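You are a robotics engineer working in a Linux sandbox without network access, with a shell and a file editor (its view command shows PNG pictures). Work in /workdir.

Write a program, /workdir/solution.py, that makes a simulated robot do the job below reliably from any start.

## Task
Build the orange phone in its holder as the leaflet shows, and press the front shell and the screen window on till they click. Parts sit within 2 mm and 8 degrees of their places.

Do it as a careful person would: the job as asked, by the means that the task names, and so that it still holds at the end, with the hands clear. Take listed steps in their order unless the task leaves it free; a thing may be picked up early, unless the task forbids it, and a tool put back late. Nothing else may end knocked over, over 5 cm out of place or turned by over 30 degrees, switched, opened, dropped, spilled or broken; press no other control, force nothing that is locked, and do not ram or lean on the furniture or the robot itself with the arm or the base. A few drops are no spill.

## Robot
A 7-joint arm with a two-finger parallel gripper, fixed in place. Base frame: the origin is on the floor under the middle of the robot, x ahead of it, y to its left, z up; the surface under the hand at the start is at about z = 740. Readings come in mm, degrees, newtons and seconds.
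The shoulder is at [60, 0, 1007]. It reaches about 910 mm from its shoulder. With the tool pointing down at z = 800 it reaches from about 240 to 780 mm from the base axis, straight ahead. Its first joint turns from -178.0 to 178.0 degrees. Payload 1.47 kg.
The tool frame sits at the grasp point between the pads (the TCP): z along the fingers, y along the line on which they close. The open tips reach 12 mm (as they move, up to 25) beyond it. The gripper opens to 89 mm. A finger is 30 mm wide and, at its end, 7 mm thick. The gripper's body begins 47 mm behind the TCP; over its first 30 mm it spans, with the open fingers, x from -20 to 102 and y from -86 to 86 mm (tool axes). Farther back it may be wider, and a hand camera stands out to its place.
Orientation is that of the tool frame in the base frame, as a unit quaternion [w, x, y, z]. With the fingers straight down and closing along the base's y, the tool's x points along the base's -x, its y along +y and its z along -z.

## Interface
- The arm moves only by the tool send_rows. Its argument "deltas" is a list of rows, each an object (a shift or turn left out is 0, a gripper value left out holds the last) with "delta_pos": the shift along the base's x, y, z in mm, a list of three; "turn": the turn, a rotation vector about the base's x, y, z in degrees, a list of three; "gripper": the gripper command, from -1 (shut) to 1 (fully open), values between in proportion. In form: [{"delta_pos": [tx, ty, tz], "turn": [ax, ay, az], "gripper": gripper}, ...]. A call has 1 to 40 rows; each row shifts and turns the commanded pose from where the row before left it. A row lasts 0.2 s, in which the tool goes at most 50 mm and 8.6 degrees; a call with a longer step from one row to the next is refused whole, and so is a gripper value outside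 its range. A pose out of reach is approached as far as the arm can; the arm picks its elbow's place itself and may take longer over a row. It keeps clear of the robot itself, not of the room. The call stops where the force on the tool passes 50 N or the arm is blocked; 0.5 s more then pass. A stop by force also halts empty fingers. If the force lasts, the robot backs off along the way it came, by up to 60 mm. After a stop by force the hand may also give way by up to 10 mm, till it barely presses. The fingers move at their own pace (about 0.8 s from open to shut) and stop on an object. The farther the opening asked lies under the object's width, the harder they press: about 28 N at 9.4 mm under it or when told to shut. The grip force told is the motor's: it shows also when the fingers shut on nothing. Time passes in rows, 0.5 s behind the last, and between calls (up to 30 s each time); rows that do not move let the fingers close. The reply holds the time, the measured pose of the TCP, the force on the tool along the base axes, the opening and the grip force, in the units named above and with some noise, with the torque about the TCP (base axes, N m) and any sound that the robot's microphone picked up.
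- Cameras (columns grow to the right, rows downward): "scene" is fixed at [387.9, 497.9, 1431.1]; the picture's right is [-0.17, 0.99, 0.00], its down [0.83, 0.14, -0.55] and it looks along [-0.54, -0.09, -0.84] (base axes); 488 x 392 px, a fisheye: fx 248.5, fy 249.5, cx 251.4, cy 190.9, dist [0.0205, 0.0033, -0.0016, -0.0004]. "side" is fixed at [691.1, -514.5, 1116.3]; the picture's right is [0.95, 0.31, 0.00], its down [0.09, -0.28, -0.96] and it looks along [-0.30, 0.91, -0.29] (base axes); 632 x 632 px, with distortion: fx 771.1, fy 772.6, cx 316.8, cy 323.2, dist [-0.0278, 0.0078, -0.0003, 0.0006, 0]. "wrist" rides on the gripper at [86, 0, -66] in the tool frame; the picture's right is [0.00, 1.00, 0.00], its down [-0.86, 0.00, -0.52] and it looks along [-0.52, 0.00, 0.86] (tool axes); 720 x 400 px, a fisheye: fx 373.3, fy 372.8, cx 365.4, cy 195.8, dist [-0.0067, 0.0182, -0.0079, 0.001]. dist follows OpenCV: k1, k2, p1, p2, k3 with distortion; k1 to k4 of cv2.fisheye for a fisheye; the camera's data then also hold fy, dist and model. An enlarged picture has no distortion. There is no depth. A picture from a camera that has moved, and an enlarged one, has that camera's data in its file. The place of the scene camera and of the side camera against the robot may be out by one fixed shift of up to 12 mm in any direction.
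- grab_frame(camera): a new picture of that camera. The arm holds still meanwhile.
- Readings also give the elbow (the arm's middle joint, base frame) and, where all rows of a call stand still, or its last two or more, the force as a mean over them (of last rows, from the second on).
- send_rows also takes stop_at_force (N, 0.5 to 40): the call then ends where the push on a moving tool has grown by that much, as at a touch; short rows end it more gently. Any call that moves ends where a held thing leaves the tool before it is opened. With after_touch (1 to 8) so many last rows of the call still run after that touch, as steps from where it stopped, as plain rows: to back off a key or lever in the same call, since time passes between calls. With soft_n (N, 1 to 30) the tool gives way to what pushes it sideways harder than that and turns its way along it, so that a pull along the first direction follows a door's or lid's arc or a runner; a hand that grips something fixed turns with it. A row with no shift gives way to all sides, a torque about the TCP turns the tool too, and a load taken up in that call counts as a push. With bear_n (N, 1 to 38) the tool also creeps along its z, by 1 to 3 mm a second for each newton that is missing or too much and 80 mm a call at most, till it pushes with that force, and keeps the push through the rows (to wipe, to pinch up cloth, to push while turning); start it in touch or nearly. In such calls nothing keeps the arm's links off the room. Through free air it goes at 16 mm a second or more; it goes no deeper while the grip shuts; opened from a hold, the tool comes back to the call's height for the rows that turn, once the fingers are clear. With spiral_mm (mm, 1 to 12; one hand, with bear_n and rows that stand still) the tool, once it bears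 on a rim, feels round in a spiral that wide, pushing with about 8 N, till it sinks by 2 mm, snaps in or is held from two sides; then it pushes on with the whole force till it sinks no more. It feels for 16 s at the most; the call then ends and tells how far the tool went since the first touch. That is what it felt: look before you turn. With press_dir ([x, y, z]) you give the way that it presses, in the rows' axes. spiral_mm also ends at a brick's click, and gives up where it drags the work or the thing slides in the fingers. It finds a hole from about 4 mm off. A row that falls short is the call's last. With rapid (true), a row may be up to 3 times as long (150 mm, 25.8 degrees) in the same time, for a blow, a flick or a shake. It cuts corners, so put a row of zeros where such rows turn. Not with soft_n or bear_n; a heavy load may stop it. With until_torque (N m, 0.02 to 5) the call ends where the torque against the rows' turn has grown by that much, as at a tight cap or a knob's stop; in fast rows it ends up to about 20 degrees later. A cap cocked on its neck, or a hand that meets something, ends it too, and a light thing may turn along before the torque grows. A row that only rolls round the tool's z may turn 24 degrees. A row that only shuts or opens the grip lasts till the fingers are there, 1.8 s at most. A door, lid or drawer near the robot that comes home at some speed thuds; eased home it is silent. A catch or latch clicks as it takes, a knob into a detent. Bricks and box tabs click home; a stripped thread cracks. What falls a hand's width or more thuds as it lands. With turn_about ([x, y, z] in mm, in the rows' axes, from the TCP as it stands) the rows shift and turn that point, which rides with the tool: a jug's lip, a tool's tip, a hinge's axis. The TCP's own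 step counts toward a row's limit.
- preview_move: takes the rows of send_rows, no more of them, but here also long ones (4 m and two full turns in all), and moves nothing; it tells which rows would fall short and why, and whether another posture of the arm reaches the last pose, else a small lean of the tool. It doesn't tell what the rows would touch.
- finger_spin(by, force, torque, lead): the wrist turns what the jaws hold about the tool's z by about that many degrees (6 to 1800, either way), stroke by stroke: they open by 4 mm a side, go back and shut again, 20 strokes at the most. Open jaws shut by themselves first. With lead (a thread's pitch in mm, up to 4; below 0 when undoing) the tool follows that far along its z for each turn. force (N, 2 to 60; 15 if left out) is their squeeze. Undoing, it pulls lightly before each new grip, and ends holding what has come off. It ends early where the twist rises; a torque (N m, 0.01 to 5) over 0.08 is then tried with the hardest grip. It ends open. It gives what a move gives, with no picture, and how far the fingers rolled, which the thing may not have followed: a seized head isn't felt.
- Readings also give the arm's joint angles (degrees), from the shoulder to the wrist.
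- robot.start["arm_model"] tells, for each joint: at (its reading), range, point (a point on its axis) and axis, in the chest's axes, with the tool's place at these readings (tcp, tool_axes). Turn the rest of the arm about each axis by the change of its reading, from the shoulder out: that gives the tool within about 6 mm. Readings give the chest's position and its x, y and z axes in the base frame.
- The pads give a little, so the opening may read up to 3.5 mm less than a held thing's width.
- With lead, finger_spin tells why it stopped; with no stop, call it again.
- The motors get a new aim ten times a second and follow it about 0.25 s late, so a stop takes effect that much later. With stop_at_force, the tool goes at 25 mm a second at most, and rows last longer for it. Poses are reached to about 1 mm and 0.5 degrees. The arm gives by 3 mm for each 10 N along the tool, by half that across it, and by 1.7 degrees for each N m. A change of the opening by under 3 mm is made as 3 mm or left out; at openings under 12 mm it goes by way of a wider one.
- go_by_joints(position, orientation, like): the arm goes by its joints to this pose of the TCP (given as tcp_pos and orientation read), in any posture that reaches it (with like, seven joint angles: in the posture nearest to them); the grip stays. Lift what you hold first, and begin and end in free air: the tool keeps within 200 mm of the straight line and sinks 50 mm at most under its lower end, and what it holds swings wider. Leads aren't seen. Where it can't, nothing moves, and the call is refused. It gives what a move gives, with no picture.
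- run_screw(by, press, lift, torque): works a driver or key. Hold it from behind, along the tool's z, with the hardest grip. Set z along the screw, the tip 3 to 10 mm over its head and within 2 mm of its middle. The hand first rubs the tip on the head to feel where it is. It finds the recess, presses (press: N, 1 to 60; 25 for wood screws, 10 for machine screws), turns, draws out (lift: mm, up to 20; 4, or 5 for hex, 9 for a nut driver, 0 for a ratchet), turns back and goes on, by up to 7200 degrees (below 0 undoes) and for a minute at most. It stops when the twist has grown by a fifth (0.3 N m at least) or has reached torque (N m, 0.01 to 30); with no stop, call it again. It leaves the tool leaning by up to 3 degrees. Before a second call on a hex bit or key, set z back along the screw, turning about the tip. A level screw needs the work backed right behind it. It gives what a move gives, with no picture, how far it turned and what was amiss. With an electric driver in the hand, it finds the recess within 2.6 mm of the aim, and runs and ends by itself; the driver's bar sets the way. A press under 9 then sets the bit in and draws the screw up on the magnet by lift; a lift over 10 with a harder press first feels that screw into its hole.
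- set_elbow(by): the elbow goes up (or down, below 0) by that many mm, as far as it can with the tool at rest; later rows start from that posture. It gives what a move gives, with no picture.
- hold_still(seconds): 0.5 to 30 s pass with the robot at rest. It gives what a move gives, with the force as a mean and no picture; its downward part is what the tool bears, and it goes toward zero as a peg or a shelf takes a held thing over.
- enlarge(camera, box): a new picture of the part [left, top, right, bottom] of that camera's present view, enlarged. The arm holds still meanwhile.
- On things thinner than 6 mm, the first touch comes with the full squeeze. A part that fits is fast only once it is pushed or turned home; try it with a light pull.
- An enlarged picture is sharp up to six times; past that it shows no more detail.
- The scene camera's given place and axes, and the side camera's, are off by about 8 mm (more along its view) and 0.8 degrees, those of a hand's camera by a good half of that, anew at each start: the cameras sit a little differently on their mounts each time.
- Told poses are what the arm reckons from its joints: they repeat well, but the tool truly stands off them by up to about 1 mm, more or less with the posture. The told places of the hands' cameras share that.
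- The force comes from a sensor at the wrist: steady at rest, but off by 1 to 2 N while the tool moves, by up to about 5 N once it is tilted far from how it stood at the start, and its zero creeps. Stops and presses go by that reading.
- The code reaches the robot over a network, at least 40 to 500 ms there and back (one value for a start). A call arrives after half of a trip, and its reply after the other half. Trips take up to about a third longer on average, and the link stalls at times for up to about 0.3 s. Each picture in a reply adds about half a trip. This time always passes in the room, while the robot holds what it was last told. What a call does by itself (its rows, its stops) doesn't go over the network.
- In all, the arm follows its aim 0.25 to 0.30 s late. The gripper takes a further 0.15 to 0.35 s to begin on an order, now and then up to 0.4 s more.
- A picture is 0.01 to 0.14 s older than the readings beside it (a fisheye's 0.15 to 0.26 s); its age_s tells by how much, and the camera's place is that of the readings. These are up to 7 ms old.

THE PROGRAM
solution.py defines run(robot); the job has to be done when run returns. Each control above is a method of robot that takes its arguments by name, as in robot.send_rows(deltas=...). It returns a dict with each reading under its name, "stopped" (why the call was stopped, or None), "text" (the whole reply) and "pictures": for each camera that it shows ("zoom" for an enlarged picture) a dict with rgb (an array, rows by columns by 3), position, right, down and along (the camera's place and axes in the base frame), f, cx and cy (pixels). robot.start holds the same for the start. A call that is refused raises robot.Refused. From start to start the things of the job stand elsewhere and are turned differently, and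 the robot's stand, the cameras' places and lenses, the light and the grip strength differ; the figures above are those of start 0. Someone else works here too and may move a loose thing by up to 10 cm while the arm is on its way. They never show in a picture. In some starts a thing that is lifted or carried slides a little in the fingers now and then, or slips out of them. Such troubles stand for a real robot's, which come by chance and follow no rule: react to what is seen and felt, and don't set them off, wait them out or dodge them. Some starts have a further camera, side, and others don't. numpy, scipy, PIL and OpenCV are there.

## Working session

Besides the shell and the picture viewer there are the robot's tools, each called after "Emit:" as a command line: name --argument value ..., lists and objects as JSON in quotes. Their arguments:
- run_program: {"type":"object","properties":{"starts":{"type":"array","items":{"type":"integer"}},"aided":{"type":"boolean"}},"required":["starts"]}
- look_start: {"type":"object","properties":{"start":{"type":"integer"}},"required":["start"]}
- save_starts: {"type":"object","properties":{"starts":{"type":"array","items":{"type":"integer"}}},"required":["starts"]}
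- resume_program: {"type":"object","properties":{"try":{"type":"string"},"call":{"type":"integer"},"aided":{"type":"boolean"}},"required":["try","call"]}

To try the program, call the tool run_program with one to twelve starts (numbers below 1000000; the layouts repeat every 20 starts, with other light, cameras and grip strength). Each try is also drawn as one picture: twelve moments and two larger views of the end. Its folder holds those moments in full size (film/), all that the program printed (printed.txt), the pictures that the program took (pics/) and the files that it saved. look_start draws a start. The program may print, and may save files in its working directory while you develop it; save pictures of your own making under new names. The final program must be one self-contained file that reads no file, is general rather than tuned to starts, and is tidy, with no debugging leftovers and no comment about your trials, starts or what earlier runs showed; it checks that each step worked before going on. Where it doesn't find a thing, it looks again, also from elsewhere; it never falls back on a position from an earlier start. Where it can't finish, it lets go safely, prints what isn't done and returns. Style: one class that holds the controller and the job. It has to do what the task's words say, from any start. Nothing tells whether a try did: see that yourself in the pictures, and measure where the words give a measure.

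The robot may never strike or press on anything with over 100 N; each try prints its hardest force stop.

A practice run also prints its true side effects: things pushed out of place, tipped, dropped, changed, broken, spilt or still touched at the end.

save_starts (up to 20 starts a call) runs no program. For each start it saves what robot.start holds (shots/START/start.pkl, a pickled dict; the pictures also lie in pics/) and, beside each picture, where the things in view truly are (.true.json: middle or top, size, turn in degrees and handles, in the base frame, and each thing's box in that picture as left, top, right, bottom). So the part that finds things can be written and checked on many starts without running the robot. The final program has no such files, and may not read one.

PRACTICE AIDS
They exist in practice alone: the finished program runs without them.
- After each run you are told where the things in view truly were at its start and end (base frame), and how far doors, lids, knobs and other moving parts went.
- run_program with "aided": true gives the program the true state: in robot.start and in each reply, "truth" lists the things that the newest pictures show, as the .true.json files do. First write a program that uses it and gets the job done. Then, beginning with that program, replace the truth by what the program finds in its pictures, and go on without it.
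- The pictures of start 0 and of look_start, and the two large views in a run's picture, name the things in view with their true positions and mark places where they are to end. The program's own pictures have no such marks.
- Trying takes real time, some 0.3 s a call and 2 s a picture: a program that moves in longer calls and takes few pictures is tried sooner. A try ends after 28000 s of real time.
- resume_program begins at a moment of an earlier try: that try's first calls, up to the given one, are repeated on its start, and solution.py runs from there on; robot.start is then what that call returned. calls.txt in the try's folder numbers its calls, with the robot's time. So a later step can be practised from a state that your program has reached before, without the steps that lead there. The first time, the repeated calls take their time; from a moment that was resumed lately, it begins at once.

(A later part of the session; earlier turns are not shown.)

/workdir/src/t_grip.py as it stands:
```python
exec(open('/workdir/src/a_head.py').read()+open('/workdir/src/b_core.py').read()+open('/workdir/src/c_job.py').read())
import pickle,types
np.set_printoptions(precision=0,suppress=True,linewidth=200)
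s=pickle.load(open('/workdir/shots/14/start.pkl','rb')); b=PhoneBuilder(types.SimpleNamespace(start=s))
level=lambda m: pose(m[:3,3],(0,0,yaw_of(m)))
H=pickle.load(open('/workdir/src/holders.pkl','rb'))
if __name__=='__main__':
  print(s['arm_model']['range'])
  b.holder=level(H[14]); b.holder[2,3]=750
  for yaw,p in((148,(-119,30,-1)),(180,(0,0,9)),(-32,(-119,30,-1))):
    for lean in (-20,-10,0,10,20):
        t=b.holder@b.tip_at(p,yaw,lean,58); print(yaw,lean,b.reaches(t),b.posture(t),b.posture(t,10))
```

```bash
cd /workdir/src; cat c_job.py
```

```text
    def candidates(self, name, views, turns):
        """Poses at which these overview pictures seem to show the part, as (score, pose), best first."""
        yaw, height = yaw_of(self.holder), MAT_TOP if name in ('housing', 'shell') else POST_TOP
        twins = [self.place(other)[:2, 3] for other in self.fitted if FACES[other] is FACES[name]]
        spots = [(likeness - abs((yaw_of(guess) - yaw + 180) % 360 - 180) / 2000, guess, view)
                 for view in views for likeness, guess in spot(view, name, yaw + np.array(turns), height)
                 if all(np.linalg.norm(guess[:2, 3] - twin) > 6 for twin in twins)
                 and (inverse(self.holder) @ guess)[1, 3] < LEAFLET_FOOT]
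        scored = []
        for likeness, guess, view in sorted(spots, key=lambda item: -item[0])[:24]:
            where, found = fit(view, name, guess, freedom(name, 3, 0, 4), span=1.5, yaws=(-3, 0, 3))
            scored.append((likeness + found / 2, where))
        scored.sort(key=lambda item: -item[0])
        return [(score, where) for i, (score, where) in enumerate(scored)
                if all(np.linalg.norm(where[:2, 3] - better[:2, 3]) > 8 for _, better in scored[:i])]

    def forget(self, name, where):
        """Paints a part out of the overview pictures, as it no longer lies there."""
        for view in self.overviews:
            outline = cv2.convexHull(project(view, self.corners(name, where)).astype(np.int32))
            cv2.fillConvexPoly(view['image'], outline, (MAT / view['balance']).tolist())

    def inspect(self, name, where):
        """Measures a loose part from two places. Returns its pose and the last picture, or None."""
        eyes, points, top = [], [], (0, 0, FACES[name][0]['height'])
        aside = -50 * self.holder[:3, 0] * np.sign(apply(inverse(self.holder), where[:3, 3])[0] or 1)
        for shift, span in ((aside, 8), ((0, 0, 0), 4)):
            grip = self.grip(name, where)
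            tools = [] if grip is None else [shifted(where @ grip, np.add(shift, (0, 0, lift))) for lift in (20, 35, 50)]
            if not any(self.travel(tool, opening=89) for tool in tools if self.reaches(tool)):
                return None
            view = self.photo(self.corners(name, where), 14)
            where, found = fit_loosely(view, name, where, self.solids(view, name), span, (-8, -4, 0, 4, 8))
            if found < .5:
                return None
            eyes.append(view['camera'][:3, 3])
            points.append(apply(where, top))
        return shifted(where, crossing(eyes, points) - points[-1]), view

    def find(self, name):
        """Looks for a loose part: where it was, in the pictures at hand, then in new ones."""
        around = range(-180, 180, 6 if max(SIZES[name]) > 25 else 10) if not is_round(name) else [0]
        if self.last_seen is not None:
            yield self.last_seen
        else:
            turns = around if name in ('housing', 'shell') or is_round(name) else (-5, 0, 5)
            yield from (where for score, where in self.candidates(name, self.overviews, turns)[:1] if score > .8)
        if self.last_seen is not None:
            self.survey([apply(inverse(self.holder), self.last_seen[:3, 3])[:2]], 210)
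            yield from (where for score, where in self.candidates(name, self.overviews[-1:], around)[:2] if score > .6)
        self.overviews = []
        self.survey(LOOKOUTS[:2] + [(0, -30)] + LOOKOUTS[2:])
        yield from (where for _, where in self.candidates(name, self.overviews, around)[:4])

    def place(self, name):
        """Where the holder or a fitted part is."""
        return self.holder if name == 'holder' else self.seat(name) @ self.fitted[name]

    def seat(self, name):
        base, place, _ = STEPS[name]
        return self.place(base) @ pose(place)

    def solids(self, view, without):
        """What may hide a thing in the holder from the camera."""
        return view['fingers'] + [(self.place(name), blocks_of(name)) for name in ['holder', *self.fitted] if name != without]

    def see_base(self, name, where):
        """Measures the holder and what the part goes on, with the part at `where`. Returns the picture, or None."""
        view = self.photo(self.corners(name, self.seat(name)), 70)
        base, part = STEPS[name][0], [(where, blocks_of(name))]
        holder, found = fit(view, 'holder', self.holder, freedom('holder', 2, 1, 1), self.solids(view, 'holder') + part, 2.5)
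        if found < .5:
            return None
        self.holder = holder
        if base != 'holder':
            seen, found = fit(view, base, self.place(base), freedom(base, 1, 0, .5), self.solids(view, base) + part, 1)
            if found > .5 and name != 'shell':
                self.fitted[base] = inverse(self.seat(base)) @ seen
        return view

    def see_held(self, name):
        """Measures how the part sits in the fingers."""
        view = self.photo(self.corners(name, self.tool() @ self.held))
        where, found = fit(view, name, view['tool'] @ self.held, freedom(name, 3, 0, 3 * (not is_small(name))), view['fingers'], 4)
        if not is_small(name):
            slid, found_slid = fit(view, name, where, freedom(name, 5, 5, 5, 8), view['fingers'], 2)
            change = inverse(where) @ slid
            if found_slid > found + .12 and (abs(change[2, 3]) > 2.5 or abs(turn_of(change)).max() > 3):
                where, found = slid, found_slid
        held = inverse(view['tool']) @ where
        if found > .3 and abs(held[1, 3]) < 1.5:
            self.held = held

    # The job

    def reaches(self, tool, opening=89):
        tips = [(15, side * (opening / 2 + 7), finger_reach(opening)) for side in (-1, 1)]
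        _, y, z = apply(inverse(self.holder) @ tool, HAND + tips).T
        return (y < LEAFLET_FOOT + LEAFLET_SLOPE * (z + HOLDER_TOP - TABLE)).all() and self.posture(tool) is not None

    def grip(self, name, where):
        """The tool's pose against the part, such that the arm reaches both the part and its seat."""
        yaws, leans, low, top, width = GRIPS[name]
        for yaw in yaws:
            for lean in leans:
                # The middle of the patch that the pads press on should lie at the middle of the part.
                slope = np.tan(np.radians(lean))
                back = .8 if is_round(name) else (top - low) * (1 / slope - slope) / 3 if lean else 0
                grip = self.tip_at(apply(pose(turn=(0, 0, yaw)), (0, -back, low)), yaw, lean, width)
                if all(self.reaches(place @ grip, width + 10) for place in (where, shifted(where, (0, 0, 20)), self.seat(name))):
                    return grip
        return None

    def holds(self, name):
        return -2.5 < self.reply['opening'] - GRIPS[name][-1] < 1.5

    def clear_height(self):
        """A height at which a part passes over everything on the mats and in the holder."""
        tops = [self.place(name)[2, 3] + max(block[5] for block in blocks_of(name)) for name in self.fitted]
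        return max([POST_TOP + 9, *tops]) + 5

    def pick(self, name, where, view):
        """Feels for the ground beside the part, which tells its height, then takes it. Returns whether it holds it."""
        grip, (_, _, low, _, width) = self.grip(name, where), GRIPS[name]
        if grip is None:
            return False
        self.move((shifted(where @ grip, (0, 0, 16)), 8), opening=max(width + 10, 18), settle=3)
        self.move((shifted(where @ grip, (0, 0, 9)), 4))
        touched, ground = self.touch(low + 22, fast=8), self.fingertip_height()
        gap = where[2, 3] - ground
        outside = (abs(apply(inverse(self.holder), where[:3, 3])[:2]) > (32, 71)).any() or not self.fitted
        if touched and outside and where[2, 2] > .999 and -2.5 < gap < 10:
            lower = gap - (POST_TOP - MAT_TOP) * (gap > 3.5)
            where, _ = fit(view, name, shifted(where, (0, 0, -lower)), freedom(name, 3, 0, 3), view['fingers'], 2)
        goal = where @ grip
        blocked = ground + .3 - where[2, 3] - low
        if touched and blocked > 1.5 + 2 * (low < 0):
            return False
        self.land(shifted(goal, (0, 0, max(0, blocked) * touched)))
        self.move(opening=max(0, width - 10))
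        self.last_seen = where
        if not self.holds(name):
            self.move(opening=max(width + 10, 18))
            return False
        # The closing fingers centre the part and square it up.
        off = inverse(self.tool()) @ goal
        self.held = pose(off[:3, 3] * (1, 0, 1), turn_of(off) * (0, 1, 0)) @ inverse(grip)
        self.move((shifted(self.aim, (0, 0, 3)), 1.5), (shifted(self.aim, (0, 0, self.clear_height() - where[2, 3])), 6), settle=4)
        return self.holds(name)

    def insert(self, name):
        """Carries the part to its seat and sets it down till it goes in. Returns whether it got there."""
        _, place, entry = STEPS[name]
        depth, tip = entry - place[2], TIPPED.get(name, 0)
        dip = SIZES[name][1] / 2 * np.sin(np.radians(tip))

        def above(height, offset=(0, 0)):
            return self.seat(name) @ pose((*offset, height + dip), (tip, 0, 0)) @ inverse(self.held)

        def miss():
            return (inverse(self.seat(name)) @ self.tool() @ self.held)[:3, 3] - (0, 0, dip)

        self.see_held(name)
        over = above(self.clear_height() - self.seat(name)[2, 3])
        if not self.move(*self.route(self.aim, over, 12), settle=5) or not self.holds(name):
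            return False
        self.see_held(name)
        self.see_base(name, self.tool() @ self.held)
        self.move((above(depth + 4), 4), settle=1)
        levels = []
        for attempt in range(12):
            offset = .12 * max(0, attempt - 2) ** .8 * np.array([np.cos(2.4 * attempt), np.sin(2.4 * attempt)])
            for again in range(5):
                self.move((above(depth + 3, offset), 3), (above(depth + 1.5, offset), .5), settle=1)
                if abs(miss()[:2] - offset).max() < .3 + .05 * again:
                    break
            if not self.holds(name):
                return False
            self.touch(1.5 + (1.5 if is_small(name) or name == 'cell' else depth + 1.5))
            if depth <= 3 and not is_small(name) or name == 'call keys':
                if miss()[2] > depth - .8:
                    self.rub(np.zeros(3), 1.8)
            levels.append(miss()[2])
            sunk, aside = depth - levels[-1], abs(miss()[:2]).max()
            if name == 'window':
                done = aside < .25 + .02 * attempt
            elif depth > 3:
                done = levels[-1] < 2.5 and aside < .55 + .1 * attempt or attempt > 2 and aside < .3
            else:
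                done = (sunk > .8 or sunk > .25 and aside < .45 or max(levels) - levels[-1] > 1.2 and aside < .6
                        or attempt > (4 if is_small(name) else 1) and aside < .25)
            if done or attempt == 11:
                return True
            self.move((shifted(self.aim, (0, 0, max(3, sunk + 2))), 1.5), settle=3)
            if not self.holds(name):
                return True
            self.see_held(name)
            self.see_base(name, self.tool() @ self.held)

    def release(self, name):
        if self.held is not None:
            self.last_seen = self.tool() @ self.held
        if self.holds(name):
            sprung = self.tool()[2, 3] - self.aim[2, 3]
            if sprung > .8:
                self.move((shifted(self.aim, (0, 0, sprung - .4)), 1))
            # Beside the cell, the housing's rim leaves the fingers little room.
            self.move(opening=max(GRIPS[name][-1] + (1.8 if name == 'cell' else 4), 13))
        self.held = None
        self.move((shifted(self.aim, (0, 0, 4)), 2), (shifted(self.aim, (0, 0, 18)), 7))

    def press(self):
        """Pushes down harder and harder, giving way sideways, till just past the click or to a limit of force."""
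        zero, self.clicked = self.force() * (1, 1, 0), False
        for _ in range(16):
            push, last = self.force() - zero, self.clicked
            spare = 43 - np.linalg.norm(self.force())
            step = (*np.clip(.3 * push[:2], -1.5, 1.5), -min(2.5, spare / 3.5))
            if spare < 2 or not self.move((shifted(self.aim, step), .6)) or last:
                break

    def feel(self, tip, point):
        """Comes down on a point from just above it. Returns how far above it the fingertips met something."""
        self.move((tip, 3), settle=1)
        return self.fingertip_height() - point[2] if self.touch(self.fingertip_height() - point[2] + 4) else -np.inf

    def rub(self, toward, push=1.):
        """With a fingertip on a part, drags it by a shift and then round in a small circle, so that it drops in."""
        start = shifted(self.aim, (0, 0, -push))
        angles = np.linspace(0, 3 * np.pi, 13)
        ring = [toward + .8 * np.array([np.cos(angle), np.sin(angle), 0]) for angle in angles]
        self.move(*[(shifted(start, shift), .7) for shift in (0 * toward, toward, *ring, toward)])

    def check(self, name):
        """Looks at the part in its seat and feels whether it is down; rubs it in or presses it home as needed."""
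        point = FEEL_AT.get(name, (0, 0, SIZES[name][2]))
        tips = [self.tip_at(point, 0, lean, -2) for lean in ((0,) if name in FELT_FLAT else (30, 25, 20))]
        tip = next((tip for tip in tips if self.reaches(self.seat(name) @ tip)), tips[-1])
        for attempt in range(6 if name in CLICKING else 4):
            self.travel(shifted(self.seat(name) @ tip, (0, 0, 14)), opening=89)
            view = self.see_base(name, self.seat(name))
            if view is None:
                return False
            if is_small(name):
                view = self.photo(self.corners(name, self.seat(name)), 14)
            where, found = fit(view, name, self.seat(name), freedom(name, 3, 0, 5), self.solids(view, name), 3, (-4, 0, 4))
            if found < .4:
                if name not in CLICKING:
                    return False
                where = self.seat(name)
            self.last_seen, offset = where, inverse(self.seat(name)) @ where
            self.move((shifted(self.seat(name) @ tip, (0, 0, 12)), 4), opening=0, settle=5)
            over, top = shifted(self.seat(name) @ tip, (0, 0, 7 if name in ('board', 'shell') else 4)), apply(self.seat(name), point)
            proud = self.feel(over, top)
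            there = proud > -1.5
            if name in CLICKING and there and proud < 2.4:
                self.press()
                proud = self.feel(over, top)
            if name in CLICKING:
                sits = there and (self.clicked and proud < 1.1 or attempt > 1 and proud < .65)
            else:
                sits = there and proud < (1 if name in FELT_FLAT else .65) and abs(offset[:2, 3]).max() < 1.3
            if sits:
                self.fitted[name] = offset
            elif there:
                self.rub(self.seat(name)[:3, 3] - where[:3, 3])
            self.move((shifted(self.tool(), (0, 0, 16)), 4))
            if sits or not there:
                return sits
        return False

    def assemble(self, name):
        """Brings one part to its seat, again if it slips or doesn't sit. Returns whether it sits."""
        self.last_seen = None
        for _ in range(ATTEMPTS):
            for guess in self.find(name):
                sight = self.inspect(name, guess)
                self.forget(name, guess if sight is None else sight[0])
                self.last_seen = guess if self.last_seen is None else self.last_seen
                if sight is not None:
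                    break
            else:
                return False
            arrived = self.pick(name, *sight) and self.insert(name)
            self.release(name)
            if arrived and self.check(name):
                return True
        return False

    def build(self):
        """Does the job and says what is left undone."""
        if self.find_holder() and (self.calibrate() or self.calibrate()):
            self.survey(LOOKOUTS)
            self.finish()

    def finish(self):
        for name in STEPS:
            if name not in self.fitted and not self.assemble(name):
                print('Not done:', ', '.join(name for name in STEPS if name not in self.fitted))
                break
        self.travel(shifted(self.aim, (0, 0, 90)))
```

```bash
cd /workdir/src; cat z_dev.py mk.sh ed.py; cd ..; cat sm2.py lg.sh vf.py vs.py plan.py; ls
```

```text
import pickle,os,sys,time,re
np.set_printoptions(precision=2,suppress=True,linewidth=200)
_fit=fit; _n=[0]; _B=[None]; _Q=[0]
def V(a): return '['+' '.join('%.2f'%x for x in a)+']'
def fit(view,name,guess,slack,solids=(),span=0.,yaws=(0,)):
    M,f=_fit(view,name,guess,slack,solids,span,yaws)
    if _Q[0]: return M,f
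    _n[0]+=1; D=inverse(guess)@M; H=_B[0].holder; R=M if H is None else inverse(H)@M
    print('   fit#%d %s f=%.2f d=%s %s at %s %s'%(_n[0],name,f,V(D[:3,3]),V(turn_of(D)),V(R[:3,3]),V(turn_of(R))))
    if 'id' not in view:
        view['id']=_n[0]; cv2.imwrite('img%04d.jpg'%_n[0],view['image'].astype(np.uint8)[:,:,::-1],[1,97])
    pickle.dump(dict(view={k:v for k,v in view.items() if k!='image'},name=name,guess=guess,slack=slack,solids=solids,span=span,yaws=yaws,M=M,f=f),open('fit%04d.pkl'%_n[0],'wb'))
    return M,f
NM={'phone cell':'cell','vibrator motor':'motor','rear camera':'camera','torch diode':'left diode','aerial strip':'aerial','mouthpiece capsule':'mouthpiece','main board':'board','phone screen':'screen','call key strip':'call keys','rear housing':'housing'}
class Spy:
    def __init__(s,r): s.r=r; s.Refused=r.Refused; s.start=r.start; s.n=0
    def __getattr__(s,k):
        def f(**kw):
            try: r=getattr(s.r,k)(**kw)
            except s.r.Refused as e: print('   REFUSED',k,e); raise
            s.n+=1
            if r.get('truth') is not None and _B[0].cur:
                b=_B[0]; T=r['truth']; T=T['things'] if isinstance(T,dict) else T
                for t in T:
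                    if NM.get(t['name'],t['name'])==b.cur.replace('right diode','left diode') and k=='enlarge':
                        print('   TRUE',V(apply(inverse(b.holder),t['centre'])),'yaw %.0f'%((t['yaw']-yaw_of(b.holder)+180)%360-180),'tilt',t.get('tilt'),t['foot_top_z'])
            if 'tcp_pos' in r and k!='enlarge':
                known={'stopped','text','clock','tcp_pos','orientation','contact_force','torque','opening','grip_force','joint angles','elbow','pictures','chest position','chest axes','truth','stops so far'}
                ex={a:str(b)[:90] for a,b in r.items() if a not in known and not a.startswith(('mean','joints allow','stopped in row'))}
                st=re.sub(r'stopped in row (\d+): the force on the tool changed by as much.*',r'T\1',r['stopped'] or '')[:330]
                print('      %d %s t=%.1f p=%s F=%s o=%s %s %s %s'%(s.n,k[:4],r['clock'],r['tcp_pos'],r['contact_force'],r['opening'],np.round(r['joint angles']).astype(int).tolist() if k!='send_rows' or len(kw['deltas'])>9 and 'stop_at_force' not in kw else '',st,ex or ''))
            return r
        return f
def wrap(b,k):
    o=getattr(b,k)
    def f(*a,**kw):
        if k=='rub' and b.held is None: print('   RUB',V(a[0]))
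        if k in('assemble','pick','inspect','insert','release','check'): print('%s %s'%(k.upper(),a[0]))
        if k=='survey': print('SURVEY',len(a[0]))
        if k=='assemble': b.cur=a[0]; b.t0=b.reply['clock']; b.n_ins=b.n_pick=0
        if k in('assemble','check'): save(b)
        if k=='candidates': _Q[0]=1
        if k=='pick': b.n_pick+=1; z0=a[1][2,3]
        r=o(*a,**kw)
        _Q[0]=0
        if k=='rub' and b.held is not None: D=inverse(b.seat(b.cur))@b.tool()@b.held; print('   touch Wiggle part-seat %s %s'%(V(D[:3,3]),V(turn_of(D))))
        if k=='touch':
            extra='tip %.2f'%(b.fingertip_height()-b.holder[2,3])
            if b.held is not None:
                D=inverse(b.seat(b.cur))@b.tool()@b.held; extra='part-seat %s %s'%(V(D[:3,3]),V(turn_of(D))); b.n_ins+=1
            elif b.cur: extra+=' proud %.2f'%(b.fingertip_height()-apply(b.seat(b.cur),FEEL_AT.get(b.cur,(0,0,SIZES[b.cur][2])))[2])
            print('   touch',r,extra)
        elif k=='candidates': print('   cand',[('%.2f'%s,V((inverse(b.holder)@w)[:2,3]),round(yaw_of(inverse(b.holder)@w))) for s,w in r[:3]])
        elif k=='inspect': print('   inspect',None if r is None else V((inverse(b.holder)@r[0])[:3,3])+V(turn_of(inverse(b.holder)@r[0])))
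        elif k=='pick':
            x=''
            if b.held is not None: x='low %.2f lean %.0f dz %.2f'%(apply(inverse(b.held),[(x,0,finger_reach(b.reply['opening'])) for x in(-15,15)])[:,2].min(),np.degrees(np.arcsin(b.held[0,2]))*1,z0-b.last_seen[2,3])
            print('   pick',r,x)
        elif k=='assemble': print('=> %s %s off %s picks %d touches %d t=%.0f'%(a[0],r,V(b.fitted[a[0]][:2,3]) if r else '',b.n_pick,b.n_ins,b.reply['clock'])); b.summary.append('%s%s:%d/%d'%('' if r else 'FAIL ',a[0][:7],b.n_pick,b.n_ins))
        elif k=='calibrate': X=inverse(b.mount)@b.hand_eye; print('CAL',r,X[:3,3],turn_of(X),b.holder[:3,3])
        elif k=='survey': pickle.dump([{**v,'image':v['image'].astype(np.uint8)} for v in b.overviews[-len(a[0]):]],open('survey_%d.pkl'%b.robot.n,'wb'))
        elif k in('insert','find_holder','check','press'): print('  ',k,r)
        if k=='insert' and not r: b.lost_at=apply(inverse(b.holder),(b.tool()@b.held)[:3,3])[:2]; b.from_at=apply(inverse(b.holder),b.last_seen[:3,3])[:2]; b.summary.append('LOST')
        if k=='release' and getattr(b,'lost_at',None) is not None and DEVLOOK:
            ov=list(b.overviews); d=b.from_at-b.lost_at; d=d/max(1e-6,np.linalg.norm(d))*min(45,np.linalg.norm(d))
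            b.survey([b.lost_at+d*t for t in (.2,1)],170); b.overviews=ov; b.lost_at=None
        if k=='assemble' and not r and GOON and a[0] not in('housing','board','shell'): return True
        return r
    setattr(b,k,f)
DEVLOOK=GOON=True
def save(b):
    d={k:v for k,v in b.__dict__.items() if k!='robot' and not callable(v) and k not in('overviews','reply','lens')}
    if not os.path.exists('overviews.pkl'): pickle.dump(([{**v,'image':v['image'].astype(np.uint8)} for v in b.overviews],b.robot.start['arm_model'],b.lens),open('overviews.pkl','wb'))
    d['reply']={k:v for k,v in b.reply.items() if k!='pictures'}
    pickle.dump(d,open('state_%d.pkl'%b.robot.n,'wb')); print('   state',b.robot.n)
def run(robot):
    spy=Spy(robot)
    if RESUME:
        d=pickle.load(open('/workdir/runs/%s/state_%d.pkl'%RESUME[:2],'rb')); ov,am,lens=pickle.load(open('/workdir/runs/%s/overviews.pkl'%RESUME[0],'rb'))
        spy.start={**d['reply'],'arm_model':am,'pictures':{'wrist':lens},'chest position':[0,0,1007]}; spy.n=RESUME[1]
    b=_B[0]=PhoneBuilder(spy); b.cur=None; b.summary=[]
    if RESUME:
        b.__dict__.update(d); b.overviews=[{**v,'image':v['image'].astype(np.float32)} for v in ov]
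        if 'left diode' in b.fitted and 'right diode' not in b.fitted: b.forget('left diode',b.candidates('left diode',b.overviews,(-5,0,5))[0][1])
    for k in('assemble','pick','inspect','press','insert','release','check','touch','calibrate','find_holder','candidates','survey','rub'): wrap(b,k)
    so=sys.stdout; sys.stdout=open('log.txt','w',buffering=1)
    try:
        if RESUME and len(RESUME)>2: b.check(b.cur)
        b.finish() if RESUME else b.build()
    finally:
        sys.stdout=so; print(' '.join(s for s in b.summary if not s.endswith((':1/1',':1/2'))),'| fitted',len(b.fitted))
#!/bin/bash
cd /workdir/src; { cat a_head.py b_core.py c_job.py z_dev.py; echo "RESUME=${1:-None}"; echo "$2"; } > ../solution.py; python -m py_compile ../solution.py
def sub(f,a,b,n=1):
    s=open('/workdir/src/'+f).read(); assert s.count(a)==n,(f,a,s.count(a)); open('/workdir/src/'+f,'w').write(s.replace(a,b))
A,B,C,Z='a_head.py','b_core.py','c_job.py','z_dev.py'
# only the attempts that were not clean
import subprocess,sys,re
out=subprocess.run([sys.executable,'sm.py']+sys.argv[1:],capture_output=True,text=True).stdout
part=None
for l in out.splitlines():
    if not l.startswith(' '): part=l; continue
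    if part=='None': continue
    if l.endswith(' ok') and 'RUB' not in l and ' x' not in l and '!' not in l and 'PF' not in l and ' S1' not in l and len(re.findall(r' [TF]\[',l))<3: continue
    print(part[:7],re.sub(r'\| #','|',l.strip()).replace('proud ','p').replace('   ',' '))
#!/bin/bash
# lg.sh run part -> log of that part
awk -v p="$2" '/^ASSEMBLE/{on=(p=="" || index($0,"ASSEMBLE " p)==1)} on' runs/$1/log.txt | sed -E 's/^ +//; s/, / /g; s/-0\.00/0/g; s/0\.00/0/g; s/ +$//'
# vf.py run fitnumbers... [-c cols] [-s size] [-z margin] [-n]
import sys,pickle,os
exec(open('/workdir/src/a_head.py').read())
a=sys.argv[1:]; o=dict(c=4,s=480,z=14,n=0)
for k in list(o):
    if '-'+k in a: i=a.index('-'+k); o[k]=int(a[i+1]); del a[i:i+2]
tiles=[]; run=None
for x in a:
    if not x.split(',')[0].isdigit(): run=x; continue
    ns=[int(t) for t in x.split(',')]; ds=[pickle.load(open('/workdir/runs/%s/fit%04d.pkl'%(run,n),'rb')) for n in ns]
    d=ds[0]; v=d['view']; im=cv2.imread('/workdir/runs/%s/img%04d.jpg'%(run,v['id']))[:,:,::-1]; v['image']=im
    w,l,h=SIZES[d['name']]; P=project(v,apply(d['M'],[(x*(w/2+o['z']),y*(l/2+o['z']),z) for x in(-1,1) for y in(-1,1) for z in(0,h)])).clip(0,im.shape[0])
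    half=np.ptp(P,axis=0).max()/2; mid=(P.min(0)+P.max(0))/2; k=o['s']/(2*half)
    A=np.array([[k,0,-(mid[0]-half)*k],[0,k,-(mid[1]-half)*k]]); t=cv2.warpAffine(np.ascontiguousarray(im[:,:,::-1]),A,(o['s'],o['s']),flags=cv2.INTER_CUBIC)
    t=(255*(t/255.)**.75).astype(np.uint8)
    for d,col in zip(ds,[(0,255,0),(255,0,255),(0,255,255)]):
        if o['n']: break
        ol=outline_of(d['name']); eye=v['camera'][:3,3]; near=((apply(inverse(d['M']),eye)[:2]-ol[:,:2])*ol[:,2:4]).sum(1)>0
        pl=apply(d['M'],np.c_[ol[:,:2],np.where(near,ol[:,5],ol[:,4])]); hid=hidden(pl,eye,d['solids'])
        for p,hh in zip(project(v,pl)@A[:,:2].T+A[:,2],hid): cv2.circle(t,tuple((p*4).astype(int).tolist()),4,(0,0,255) if hh else col,-1,shift=2)
    cv2.putText(t,'%s #%s %s %.2f'%(run.split('start')[1],x,ds[0]['name'],ds[0]['f']),(4,16),0,.5,(0,255,255),1); tiles.append(t)
while len(tiles)%o['c']: tiles.append(tiles[0]*0)
cv2.imwrite('/workdir/v/a.png',np.vstack([np.hstack(tiles[i:i+o['c']]) for i in range(0,len(tiles),o['c'])]))
# vs.py size cols file[:index] ...
import sys,pickle,cv2,numpy as np
S,C=int(sys.argv[1]),int(sys.argv[2]); T=[]
for a in sys.argv[3:]:
    f,*i=a.split(':'); V=pickle.load(open('runs/%s.pkl'%f,'rb'))
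    for k in ([int(x) for x in i] or range(len(V))):
        t=cv2.resize(V[k]['image'][:,:,::-1],(S,S),interpolation=cv2.INTER_AREA); cv2.putText(t,a[-14:]+' %d'%k,(4,16),0,.5,(0,255,255),1); T.append(t)
while len(T)%C: T.append(T[0]*0)
cv2.imwrite('v/a.png',np.vstack([np.hstack(T[i:i+C]) for i in range(0,len(T),C)]))
# plan.py run fit z x0 x1 y0 y1 : rectified view in the fitted part's frame
import sys,pickle
exec(open('/workdir/src/a_head.py').read())
a=sys.argv[1:]; tiles=[]
z,x0,x1,y0,y1,k=map(float,a[-6:])
for run,n in zip(a[:-6:2],a[1:-6:2]):
    d=pickle.load(open('runs/%s/fit%04d.pkl'%(run,int(n)),'rb')); v=d['view']; im=cv2.imread('runs/%s/img%04d.jpg'%(run,v['id']))
    X,Y=np.meshgrid(np.arange(x0,x1,1/k),np.arange(y1,y0,-1/k)); t=sample(im,project(v,apply(d['M'],np.stack([X,Y,X*0+z],-1))))
    t=(255*(t/255.)**.55).astype(np.uint8)
    for y in range(int(y0),int(y1)+1):
        r=int((y1-y)*k); cv2.line(t,(0,r),(14 if y%5==0 else 6,r),(0,255,255),1)
        if y%5==0: cv2.putText(t,str(y),(16,r+4),0,.4,(0,255,255),1)
    tiles.append(t)
cv2.imwrite('v/a.png',np.hstack(tiles))
Ms.pkl
__pycache__
cal1.py
colours.py
ev.py
fl.py
geo.py
geo2.py
geo3.py
he17.npy
he5.npy
lg.sh
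lib_explore.py
meas.py
mos.py
mos2.py
obl.py
obl2.py
pics
plan.py
rc.py
runs
sheet.py
shots
sm.py
sm2.py
solution.py
src
start0
t_board.py
t_cell.py
t_moved.py
t_win.py
tab.py
tab2.py
v
vf.py
vis.py
vs.py
```

```bash
cd /workdir; ./lg.sh 024_start66 "right diode" | tail -30 | cut -c1-220; echo ......; ./lg.sh 024_start66 "mouthpiece" | head -60 | cut -c1-260
```

```text
TRUE [-10.28 59.21 4.22] yaw -1 tilt 0 [752.0 758.0]
TRUE [11.72 60.19 21.22] yaw -0 tilt 6 [768.0 775.0]
fit#118 holder f=1.00 d=[0.12 -0.36 -0.02] [0 0 0] at [0.12 -0.36 -0.02] [0 0 0]
fit#119 housing f=0.45 d=[-0.36 0.04 0] [0 0 -0.21] at [-0.23 -0.45 -0.03] [0 0 -0.28]
261 send t=530.8 p=[520.8 -200.3 789.8] F=[-1.1 0.8 0.8] o=9.0
262 send t=532.6 p=[520.9 -199.6 787.6] F=[-1.0 0.9 0.7] o=9.0
263 send t=534.4 p=[520.8 -199.6 786.4] F=[-1.1 0.8 0.7] o=9.0
264 send t=536.4 p=[520.9 -199.4 784.5] F=[-1.0 0.7 0.6] o=9.0
touch False part-seat [-0.28 0.39 1.17] [6.65 0.29 -0.06]
insert True
RELEASE right diode
265 send t=537.6 p=[521.0 -199.3 784.1] F=[-0.8 0.6 1.5] o=12.9
266 send t=539.2 p=[520.7 -199.1 801.9] F=[-1.1 0.6 0.5] o=12.9
CHECK right diode
state 266
267 send t=545.3 p=[524.6 -200.7 801.4] F=[-0.1 0.8 0.3] o=88.9 [-76 24 44 142 -23 -4 -14]
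TRUE [-10.40 59.57 4.25] yaw -1 tilt 0 [752.0 758.0]
TRUE [11.60 59.55 4.25] yaw -0 tilt 0 [752.0 758.0]
fit#120 holder f=1.00 d=[-0.26 0.20 -0.04] [0 0 0.01] at [-0.26 0.20 -0.04] [0 0 0.01]
fit#121 housing f=0.83 d=[-0.20 0.32 0] [0 0 -0.03] at [-0.07 -0.18 -0.03] [0 0 -0.10]
TRUE [-10.12 59.37 4.29] yaw -1 tilt 0 [752.0 758.0]
TRUE [11.88 59.35 4.29] yaw -0 tilt 0 [752.0 758.0]
fit#122 right diode f=1.00 d=[0.21 -0.14 0] [0 0 0.27] at [11.23 59.66 1.97] [0 0 0.17]
270 send t=547.5 p=[525.1 -200.4 799.1] F=[-0.2 0.7 0.3] o=0.0
271 send t=548.9 p=[525.0 -200.1 790.5] F=[-0.5 0.9 0.4] o=0.0
272 send t=552.5 p=[525.4 -200.9 786.6] F=[-0.5 0.8 1.4] o=0.0  T15
touch True tip 7.49 proud -0.48
273 send t=554.1 p=[525.2 -201.0 802.2] F=[-0.3 0.9 0.2] o=0.0
check True
=> right diode True off [0.21 -0.14] picks 1 touches 1 t=554
......
ASSEMBLE mouthpiece
state 273
cand [('1.26' '[92.33 -148.98]' 0) ('0.77' '[212.54 -102.25]' 0) ('0.67' '[-110.59 80.25]' 0)]
INSPECT mouthpiece
274 send t=555.8 p=[525.3 -201.0 855.0] F=[-0.2 1.0 0.2] o=0.0
275 go_b t=560.3 p=[525.7 -200.7 855.3] F=[-0.4 0.9 0.2] o=0.0 [54 38 -83 134 88 45 -89]
276 send t=566.2 p=[314.9 -234.5 804.8] F=[-1.2 0.7 0.5] o=88.9 [74 57 -87 159 74 34 12]
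TRUE [92.66 -148.74 5.29] yaw -1 tilt 0 [753.0 759.0]
fit#123 mouthpiece f=1.00 d=[0.25 0.36 0] [0 0 0] at [92.58 -148.62 2.29] [0 0 0]
fit#124 mouthpiece f=1.00 d=[0.01 0 0.49] [0 0 0] at [92.59 -148.63 2.78] [0 0 0]
fit#125 mouthpiece f=1.00 d=[0.02 0 0.48] [0.09 -0.06 0] at [92.60 -148.62 2.78] [0.09 -0.06 0]
278 send t=569.4 p=[316.0 -284.4 804.6] F=[-0.9 0.8 0.4] o=88.9 [59 55 -84 153 77 32 2]
TRUE [92.66 -148.74 5.29] yaw -1 tilt 0 [753.0 759.0]
fit#126 mouthpiece f=1.00 d=[-0.08 -0.01 0] [0 0 0] at [92.50 -148.63 2.29] [0 0 0]
fit#127 mouthpiece f=1.00 d=[-0.26 0 -0.67] [0 0 0] at [92.24 -148.63 1.63] [0 0 0]
fit#128 mouthpiece f=1.00 d=[-0.14 0 -0.15] [-0.04 1.10 0] at [92.36 -148.63 2.14] [-0.04 1.10 0]
inspect [92.58 -148.63 2.52][0 0 0]
PICK mouthpiece
280 send t=571.8 p=[315.8 -284.3 801.3] F=[-1.0 0.7 0.7] o=17.9
281 send t=572.9 p=[316.2 -284.6 794.2] F=[-1.2 0.6 0.5] o=17.9
282 send t=580.1 p=[316.8 -284.7 775.1] F=[-1.1 0.6 0.5] o=17.9  T33
touch True tip -4.65 proud -12.62
fit#129 mouthpiece f=1.00 d=[-0.06 0 0] [0 0 0] at [92.52 -148.63 2.35] [0 0 0]
283 send t=582.7 p=[316.6 -284.6 785.4] F=[-0.9 0.8 0.5] o=17.9 [56 55 -79 152 81 29 0]
284 send t=584.1 p=[316.5 -284.6 785.3] F=[-1.1 0.8 0.4] o=0.0  stopped in row 1: the held thing left the tool; the commanded pose is now the measured one
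285 send t=585.3 p=[316.5 -284.6 785.3] F=[-1.0 0.7 0.4] o=17.9
pick False
RELEASE mouthpiece
286 send t=586.8 p=[315.9 -284.2 803.5] F=[-0.9 0.7 0.3] o=17.9
INSPECT mouthpiece
287 send t=590.6 p=[316.2 -234.7 805.1] F=[-1.0 0.8 0.3] o=88.9 [74 57 -87 159 73 34 13]
TRUE [99.67 -139.75 -0.71] yaw 1 tilt 90 [745.0 755.0]
fit#130 mouthpiece f=0.34 d=[6.85 8.34 0] [0 0 0] at [99.37 -140.29 2.35] [0 0 0]
fit#131 mouthpiece f=0.34 d=[-0.06 0.09 -2.33] [0 0 0] at [99.32 -140.20 0.02] [0 0 0]
fit#132 mouthpiece f=0.37 d=[-0.09 0.16 -4.32] [-0.23 1.46 0] at [99.28 -140.13 -1.97] [-0.23 1.46 0]
inspect None
SURVEY 1
289 send t=596.0 p=[276.6 -280.8 857.0] F=[-0.5 0.9 0.1] o=88.9 [62 28 -127 157 72 54 -118]
TRUE [99.67 -139.75 -0.71] yaw 1 tilt 90 [745.0 755.0]
cand [('1.12' '[98.69 -140.07]' 0) ('0.79' '[220.39 -77.86]' 0) ('0.77' '[151.07 -129.95]' 0)]
INSPECT mouthpiece
291 send t=601.4 p=[324.2 -240.0 805.1] F=[-1.1 0.7 0.5] o=88.9 [71 53 -86 158 70 30 14]
TRUE [99.67 -139.75 -0.71] yaw 1 tilt 90 [745.0 755.0]
fit#133 mouthpiece f=0.21 d=[0.78 -0.18 0] [0 0 0] at [99.47 -140.26 2.29] [0 0 0]
fit#134 mouthpiece f=0.37 d=[-0.12 0.05 -4.83] [0 0 0] at [99.35 -140.20 -2.54] [0 0 0]
fit#135 mouthpiece f=0.35 d=[0 -0.03 -1.15] [-0.13 -0.08 0] at [99.35 -140.24 -3.69] [-0.13 -0.08 0]
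inspect None
INSPECT mouthpiece
293 send t=605.0 p=[385.9 -362.3 805.2] F=[-0.9 0.8 0.5] o=88.9 [36 55 -75 134 68 31 5]
TRUE [99.67 -139.75 -0.71] yaw 1 tilt 90 [745.0 755.0]
fit#136 mouthpiece f=0.17 d=[7.25 1.22 0] [0 0 0] at [227.64 -76.63 2.29] [0 0 0]
fit#137 mouthpiece f=0.19 d=[0.10 0 -4.33] [0 0 0] at [227.74 -76.64 -2.03] [0 0 0]
fit#138 mouthpiece f=0.17 d=[0.06 -0.08 -4.28] [-0.77 0.40 0] at [227.70 -76.71 -1.99] [-0.77 0.40 0]
inspect None
SURVEY 5
295 send t=610.3 p=[394.0 -24.7 936.2] F=[-1.1 1.2 0.1] o=88.9 [70 73 -105 114 43 116 125]
TRUE [99.67 -139.75 -0.71] yaw 1 tilt 90 [745.0 755.0]
297 send t=611.2 p=[394.0 -24.7 936.2] F=[-1.0 1.2 -0.1] o=88.9
298 go_b t=612.7 p=[394.1 -24.2 936.2] F=[-0.9 1.1 0.2] o=88.9 [76 41 -94 117 26 98 146]
299 send t=619.9 p=[474.8 -22.8 940.9] F=[-0.6 0.8 0.4] o=88.9 [152 24 -154 151 22 31 -19]
```

```bash
cd /workdir; cat sm.py; cat runs/024_start66/printed.txt | tail -20; ls runs/024_start66 | grep -v -E '^(fit|img|state)'; cat src/t_all.py
```

```text
# sm.py run... [-p part] : one line per attempt
import sys,re
a=sys.argv[1:]; parts=None
if '-p' in a: i=a.index('-p'); parts=a[i+1:]; a=a[:i]
import glob
runs=[r[5:] for x in a for r in sorted(glob.glob('runs/'+x+('' if 'start' in x else '_start*')))]
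rows={}
for run in runs:
    cur=None; st=None; line=''
    def flush():
        global line
        if line: rows.setdefault(cur,[]).append('%-4s%s'%(run.split('start')[1],line))
        line=''
    for l in open('runs/%s/log.txt'%run):
        l=l.strip(); m=re.match(r'(ASSEMBLE|INSPECT|PICK|INSERT|RELEASE|CHECK|SURVEY) (.*)',l)
        if m:
            st=m[1]
            if st=='ASSEMBLE': flush(); cur=m[2]
            if st=='SURVEY': line+=' S'+m[2]
            if st=='CHECK' and cur is None: cur=m[2]
            continue
        if cur is None: continue
        if l.startswith('inspect None'): line+=' x'
        m=re.match(r'pick (\w+) ?(low (\S+) lean (\S+) dz (\S+))?',l)
        if m: line+=' P%s'%(m[1][0]+('(%.1f,%s,%.1f)'%(float(m[3]),m[4],float(m[5])) if m[2] else ''))
        m=re.match(r'touch (\w)\w+ part-seat \[(.*?)\]',l)
        if m: line+=' %s[%s]'%(m[1],' '.join('%.1f'%float(x) for x in m[2].split()))
        m=re.match(r'fit#(\d+) (.*?) f=(\S+) d=\[(\S+) (\S+) \S+ \[\S+ \S+ (\S+)\]',l)
        if m and st=='CHECK' and m[2]==cur: line+=' | #%s f%s (%.1f %.1f %.0f)'%(m[1],m[3],float(m[4]),float(m[5]),float(m[6]))
        m=re.match(r'touch \w+ tip \S+ proud (\S+)',l)
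        if m and st=='CHECK': line+=' proud '+m[1]
        if l.startswith('RUB'): line+=' RUB'
        if 'passed its limit' in l: line+=' !FORCE'
        if 'left the tool' in l: line+=' !LOST'
        if 'heard' in l: line+=' '+re.search(r"'heard': '(.*?)'",l)[1].upper()+'@'+re.search(r'F=\[.*?, .*?, (.*?)\]',l)[1]
        if l.startswith('check'): line+=' '+('ok' if 'True' in l else 'NO'); flush()
    flush()
for p in rows:
    if parts is None or p in parts: print(p); print('\n'.join('  '+r[:420] for r in rows[p]))
FAIL mouthpi:1/0 FAIL chargin:0/0 FAIL earpiec:0/0 | fitted 15
calls.txt
film
film.png
log.txt
overviews.pkl
pics
printed.txt
solution.py
survey_290.pkl
survey_310.pkl
survey_322.pkl
survey_348.pkl
survey_37.pkl
survey_430.pkl
exec(open('/workdir/src/t_grip.py').read().split("if __name__")[0])
T=pickle.load(open('/workdir/src/truth.pkl','rb'))
def up(j):
    m=s['arm_model']; link=pose((0,0,1007)); P=[]
    for a,p,t in zip(np.array(m['axis']),np.array(m['point']),np.array(j)-m['at']):
        P.append(apply(link,p)); link=link@pose(p,a*t); link[:3,3]-=link[:3,:3]@p
    return P[2]
for L in (4,5,6,8,19):
    b.holder=level(H[L]); b.holder[2,3]=750; b.fitted={k:np.eye(4) for k in('housing','board','shell')}; b.elbow_side=-1 if bearing_of(b.holder)>0 else 1
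    out=[]; J=[]
    for n in STEPS:
        w=T[L].get(n)
        if w is None: continue
        if is_round(n): w=pose(w[:3,3],(0,0,yaw_of(b.holder)))
        g=b.grip(n,w)
        if g is None: out.append(n+' NONE'); continue
        lean=round(np.degrees(np.arccos(-g[2,2]))); yaw=round(yaw_of(g)-90+360)%360
        lifts=[next((l for l in(20,35,50) if b.reaches(shifted(w@g,np.add(sh,(0,0,l))))),None) for sh in(-50*b.holder[:3,0]*np.sign(apply(inverse(b.holder),w[:3,3])[0]),(0,0,0))]
        if lean!=GRIPS[n][1][0] or yaw!=GRIPS[n][0][0]%360 or lifts!=[20,20]: out.append('%s y%d l%d%s'%(n[:6],yaw,lean,'' if lifts==[20,20] else str(lifts)))
        J+=[b.posture(w@g),b.posture(b.seat(n)@g)]
    sv=[next(((yaw,lean) for yaw, lean in ((0, 31), (0, 22), (0, 12), (180, 31), (0, 0), (180, 15)) if b.reaches(b.viewpoint(apply(b.holder,(x,y,0)),yaw_of(b.holder)+yaw,lean,290))),None) for x,y in LOOKOUTS]
    cal=''.join(str(int(b.posture(b.viewpoint(b.holder[:3,3],yaw_of(b.holder)+y,l,190)) is not None)) for y,l in ((0, 25), (60, 25), (0, 45), (-60, 20), (0, 5)))
    J=np.array(J); print(L,'j1',int(J[:,0].min()),int(J[:,0].max()),'x',int(min(up(j)[0] for j in J)),cal,b.posture(lookout(bearing_of(b.holder))) is not None,[x for x in sv if x!=(0,31)],'; '.join(out))
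```

```bash
cd /workdir; python vs.py 700 2 024_start66/survey_37:2:3 024_start66/survey_290 ; python vf.py 024_start66 123 126 129 130 -c 4 -s 450 -z 50 -n 1; cp v/a.png v/b.png;  python vs.py 600 3 024_start66/survey_37:2:3 024_start66/survey_290
```

```text
(no output)
```

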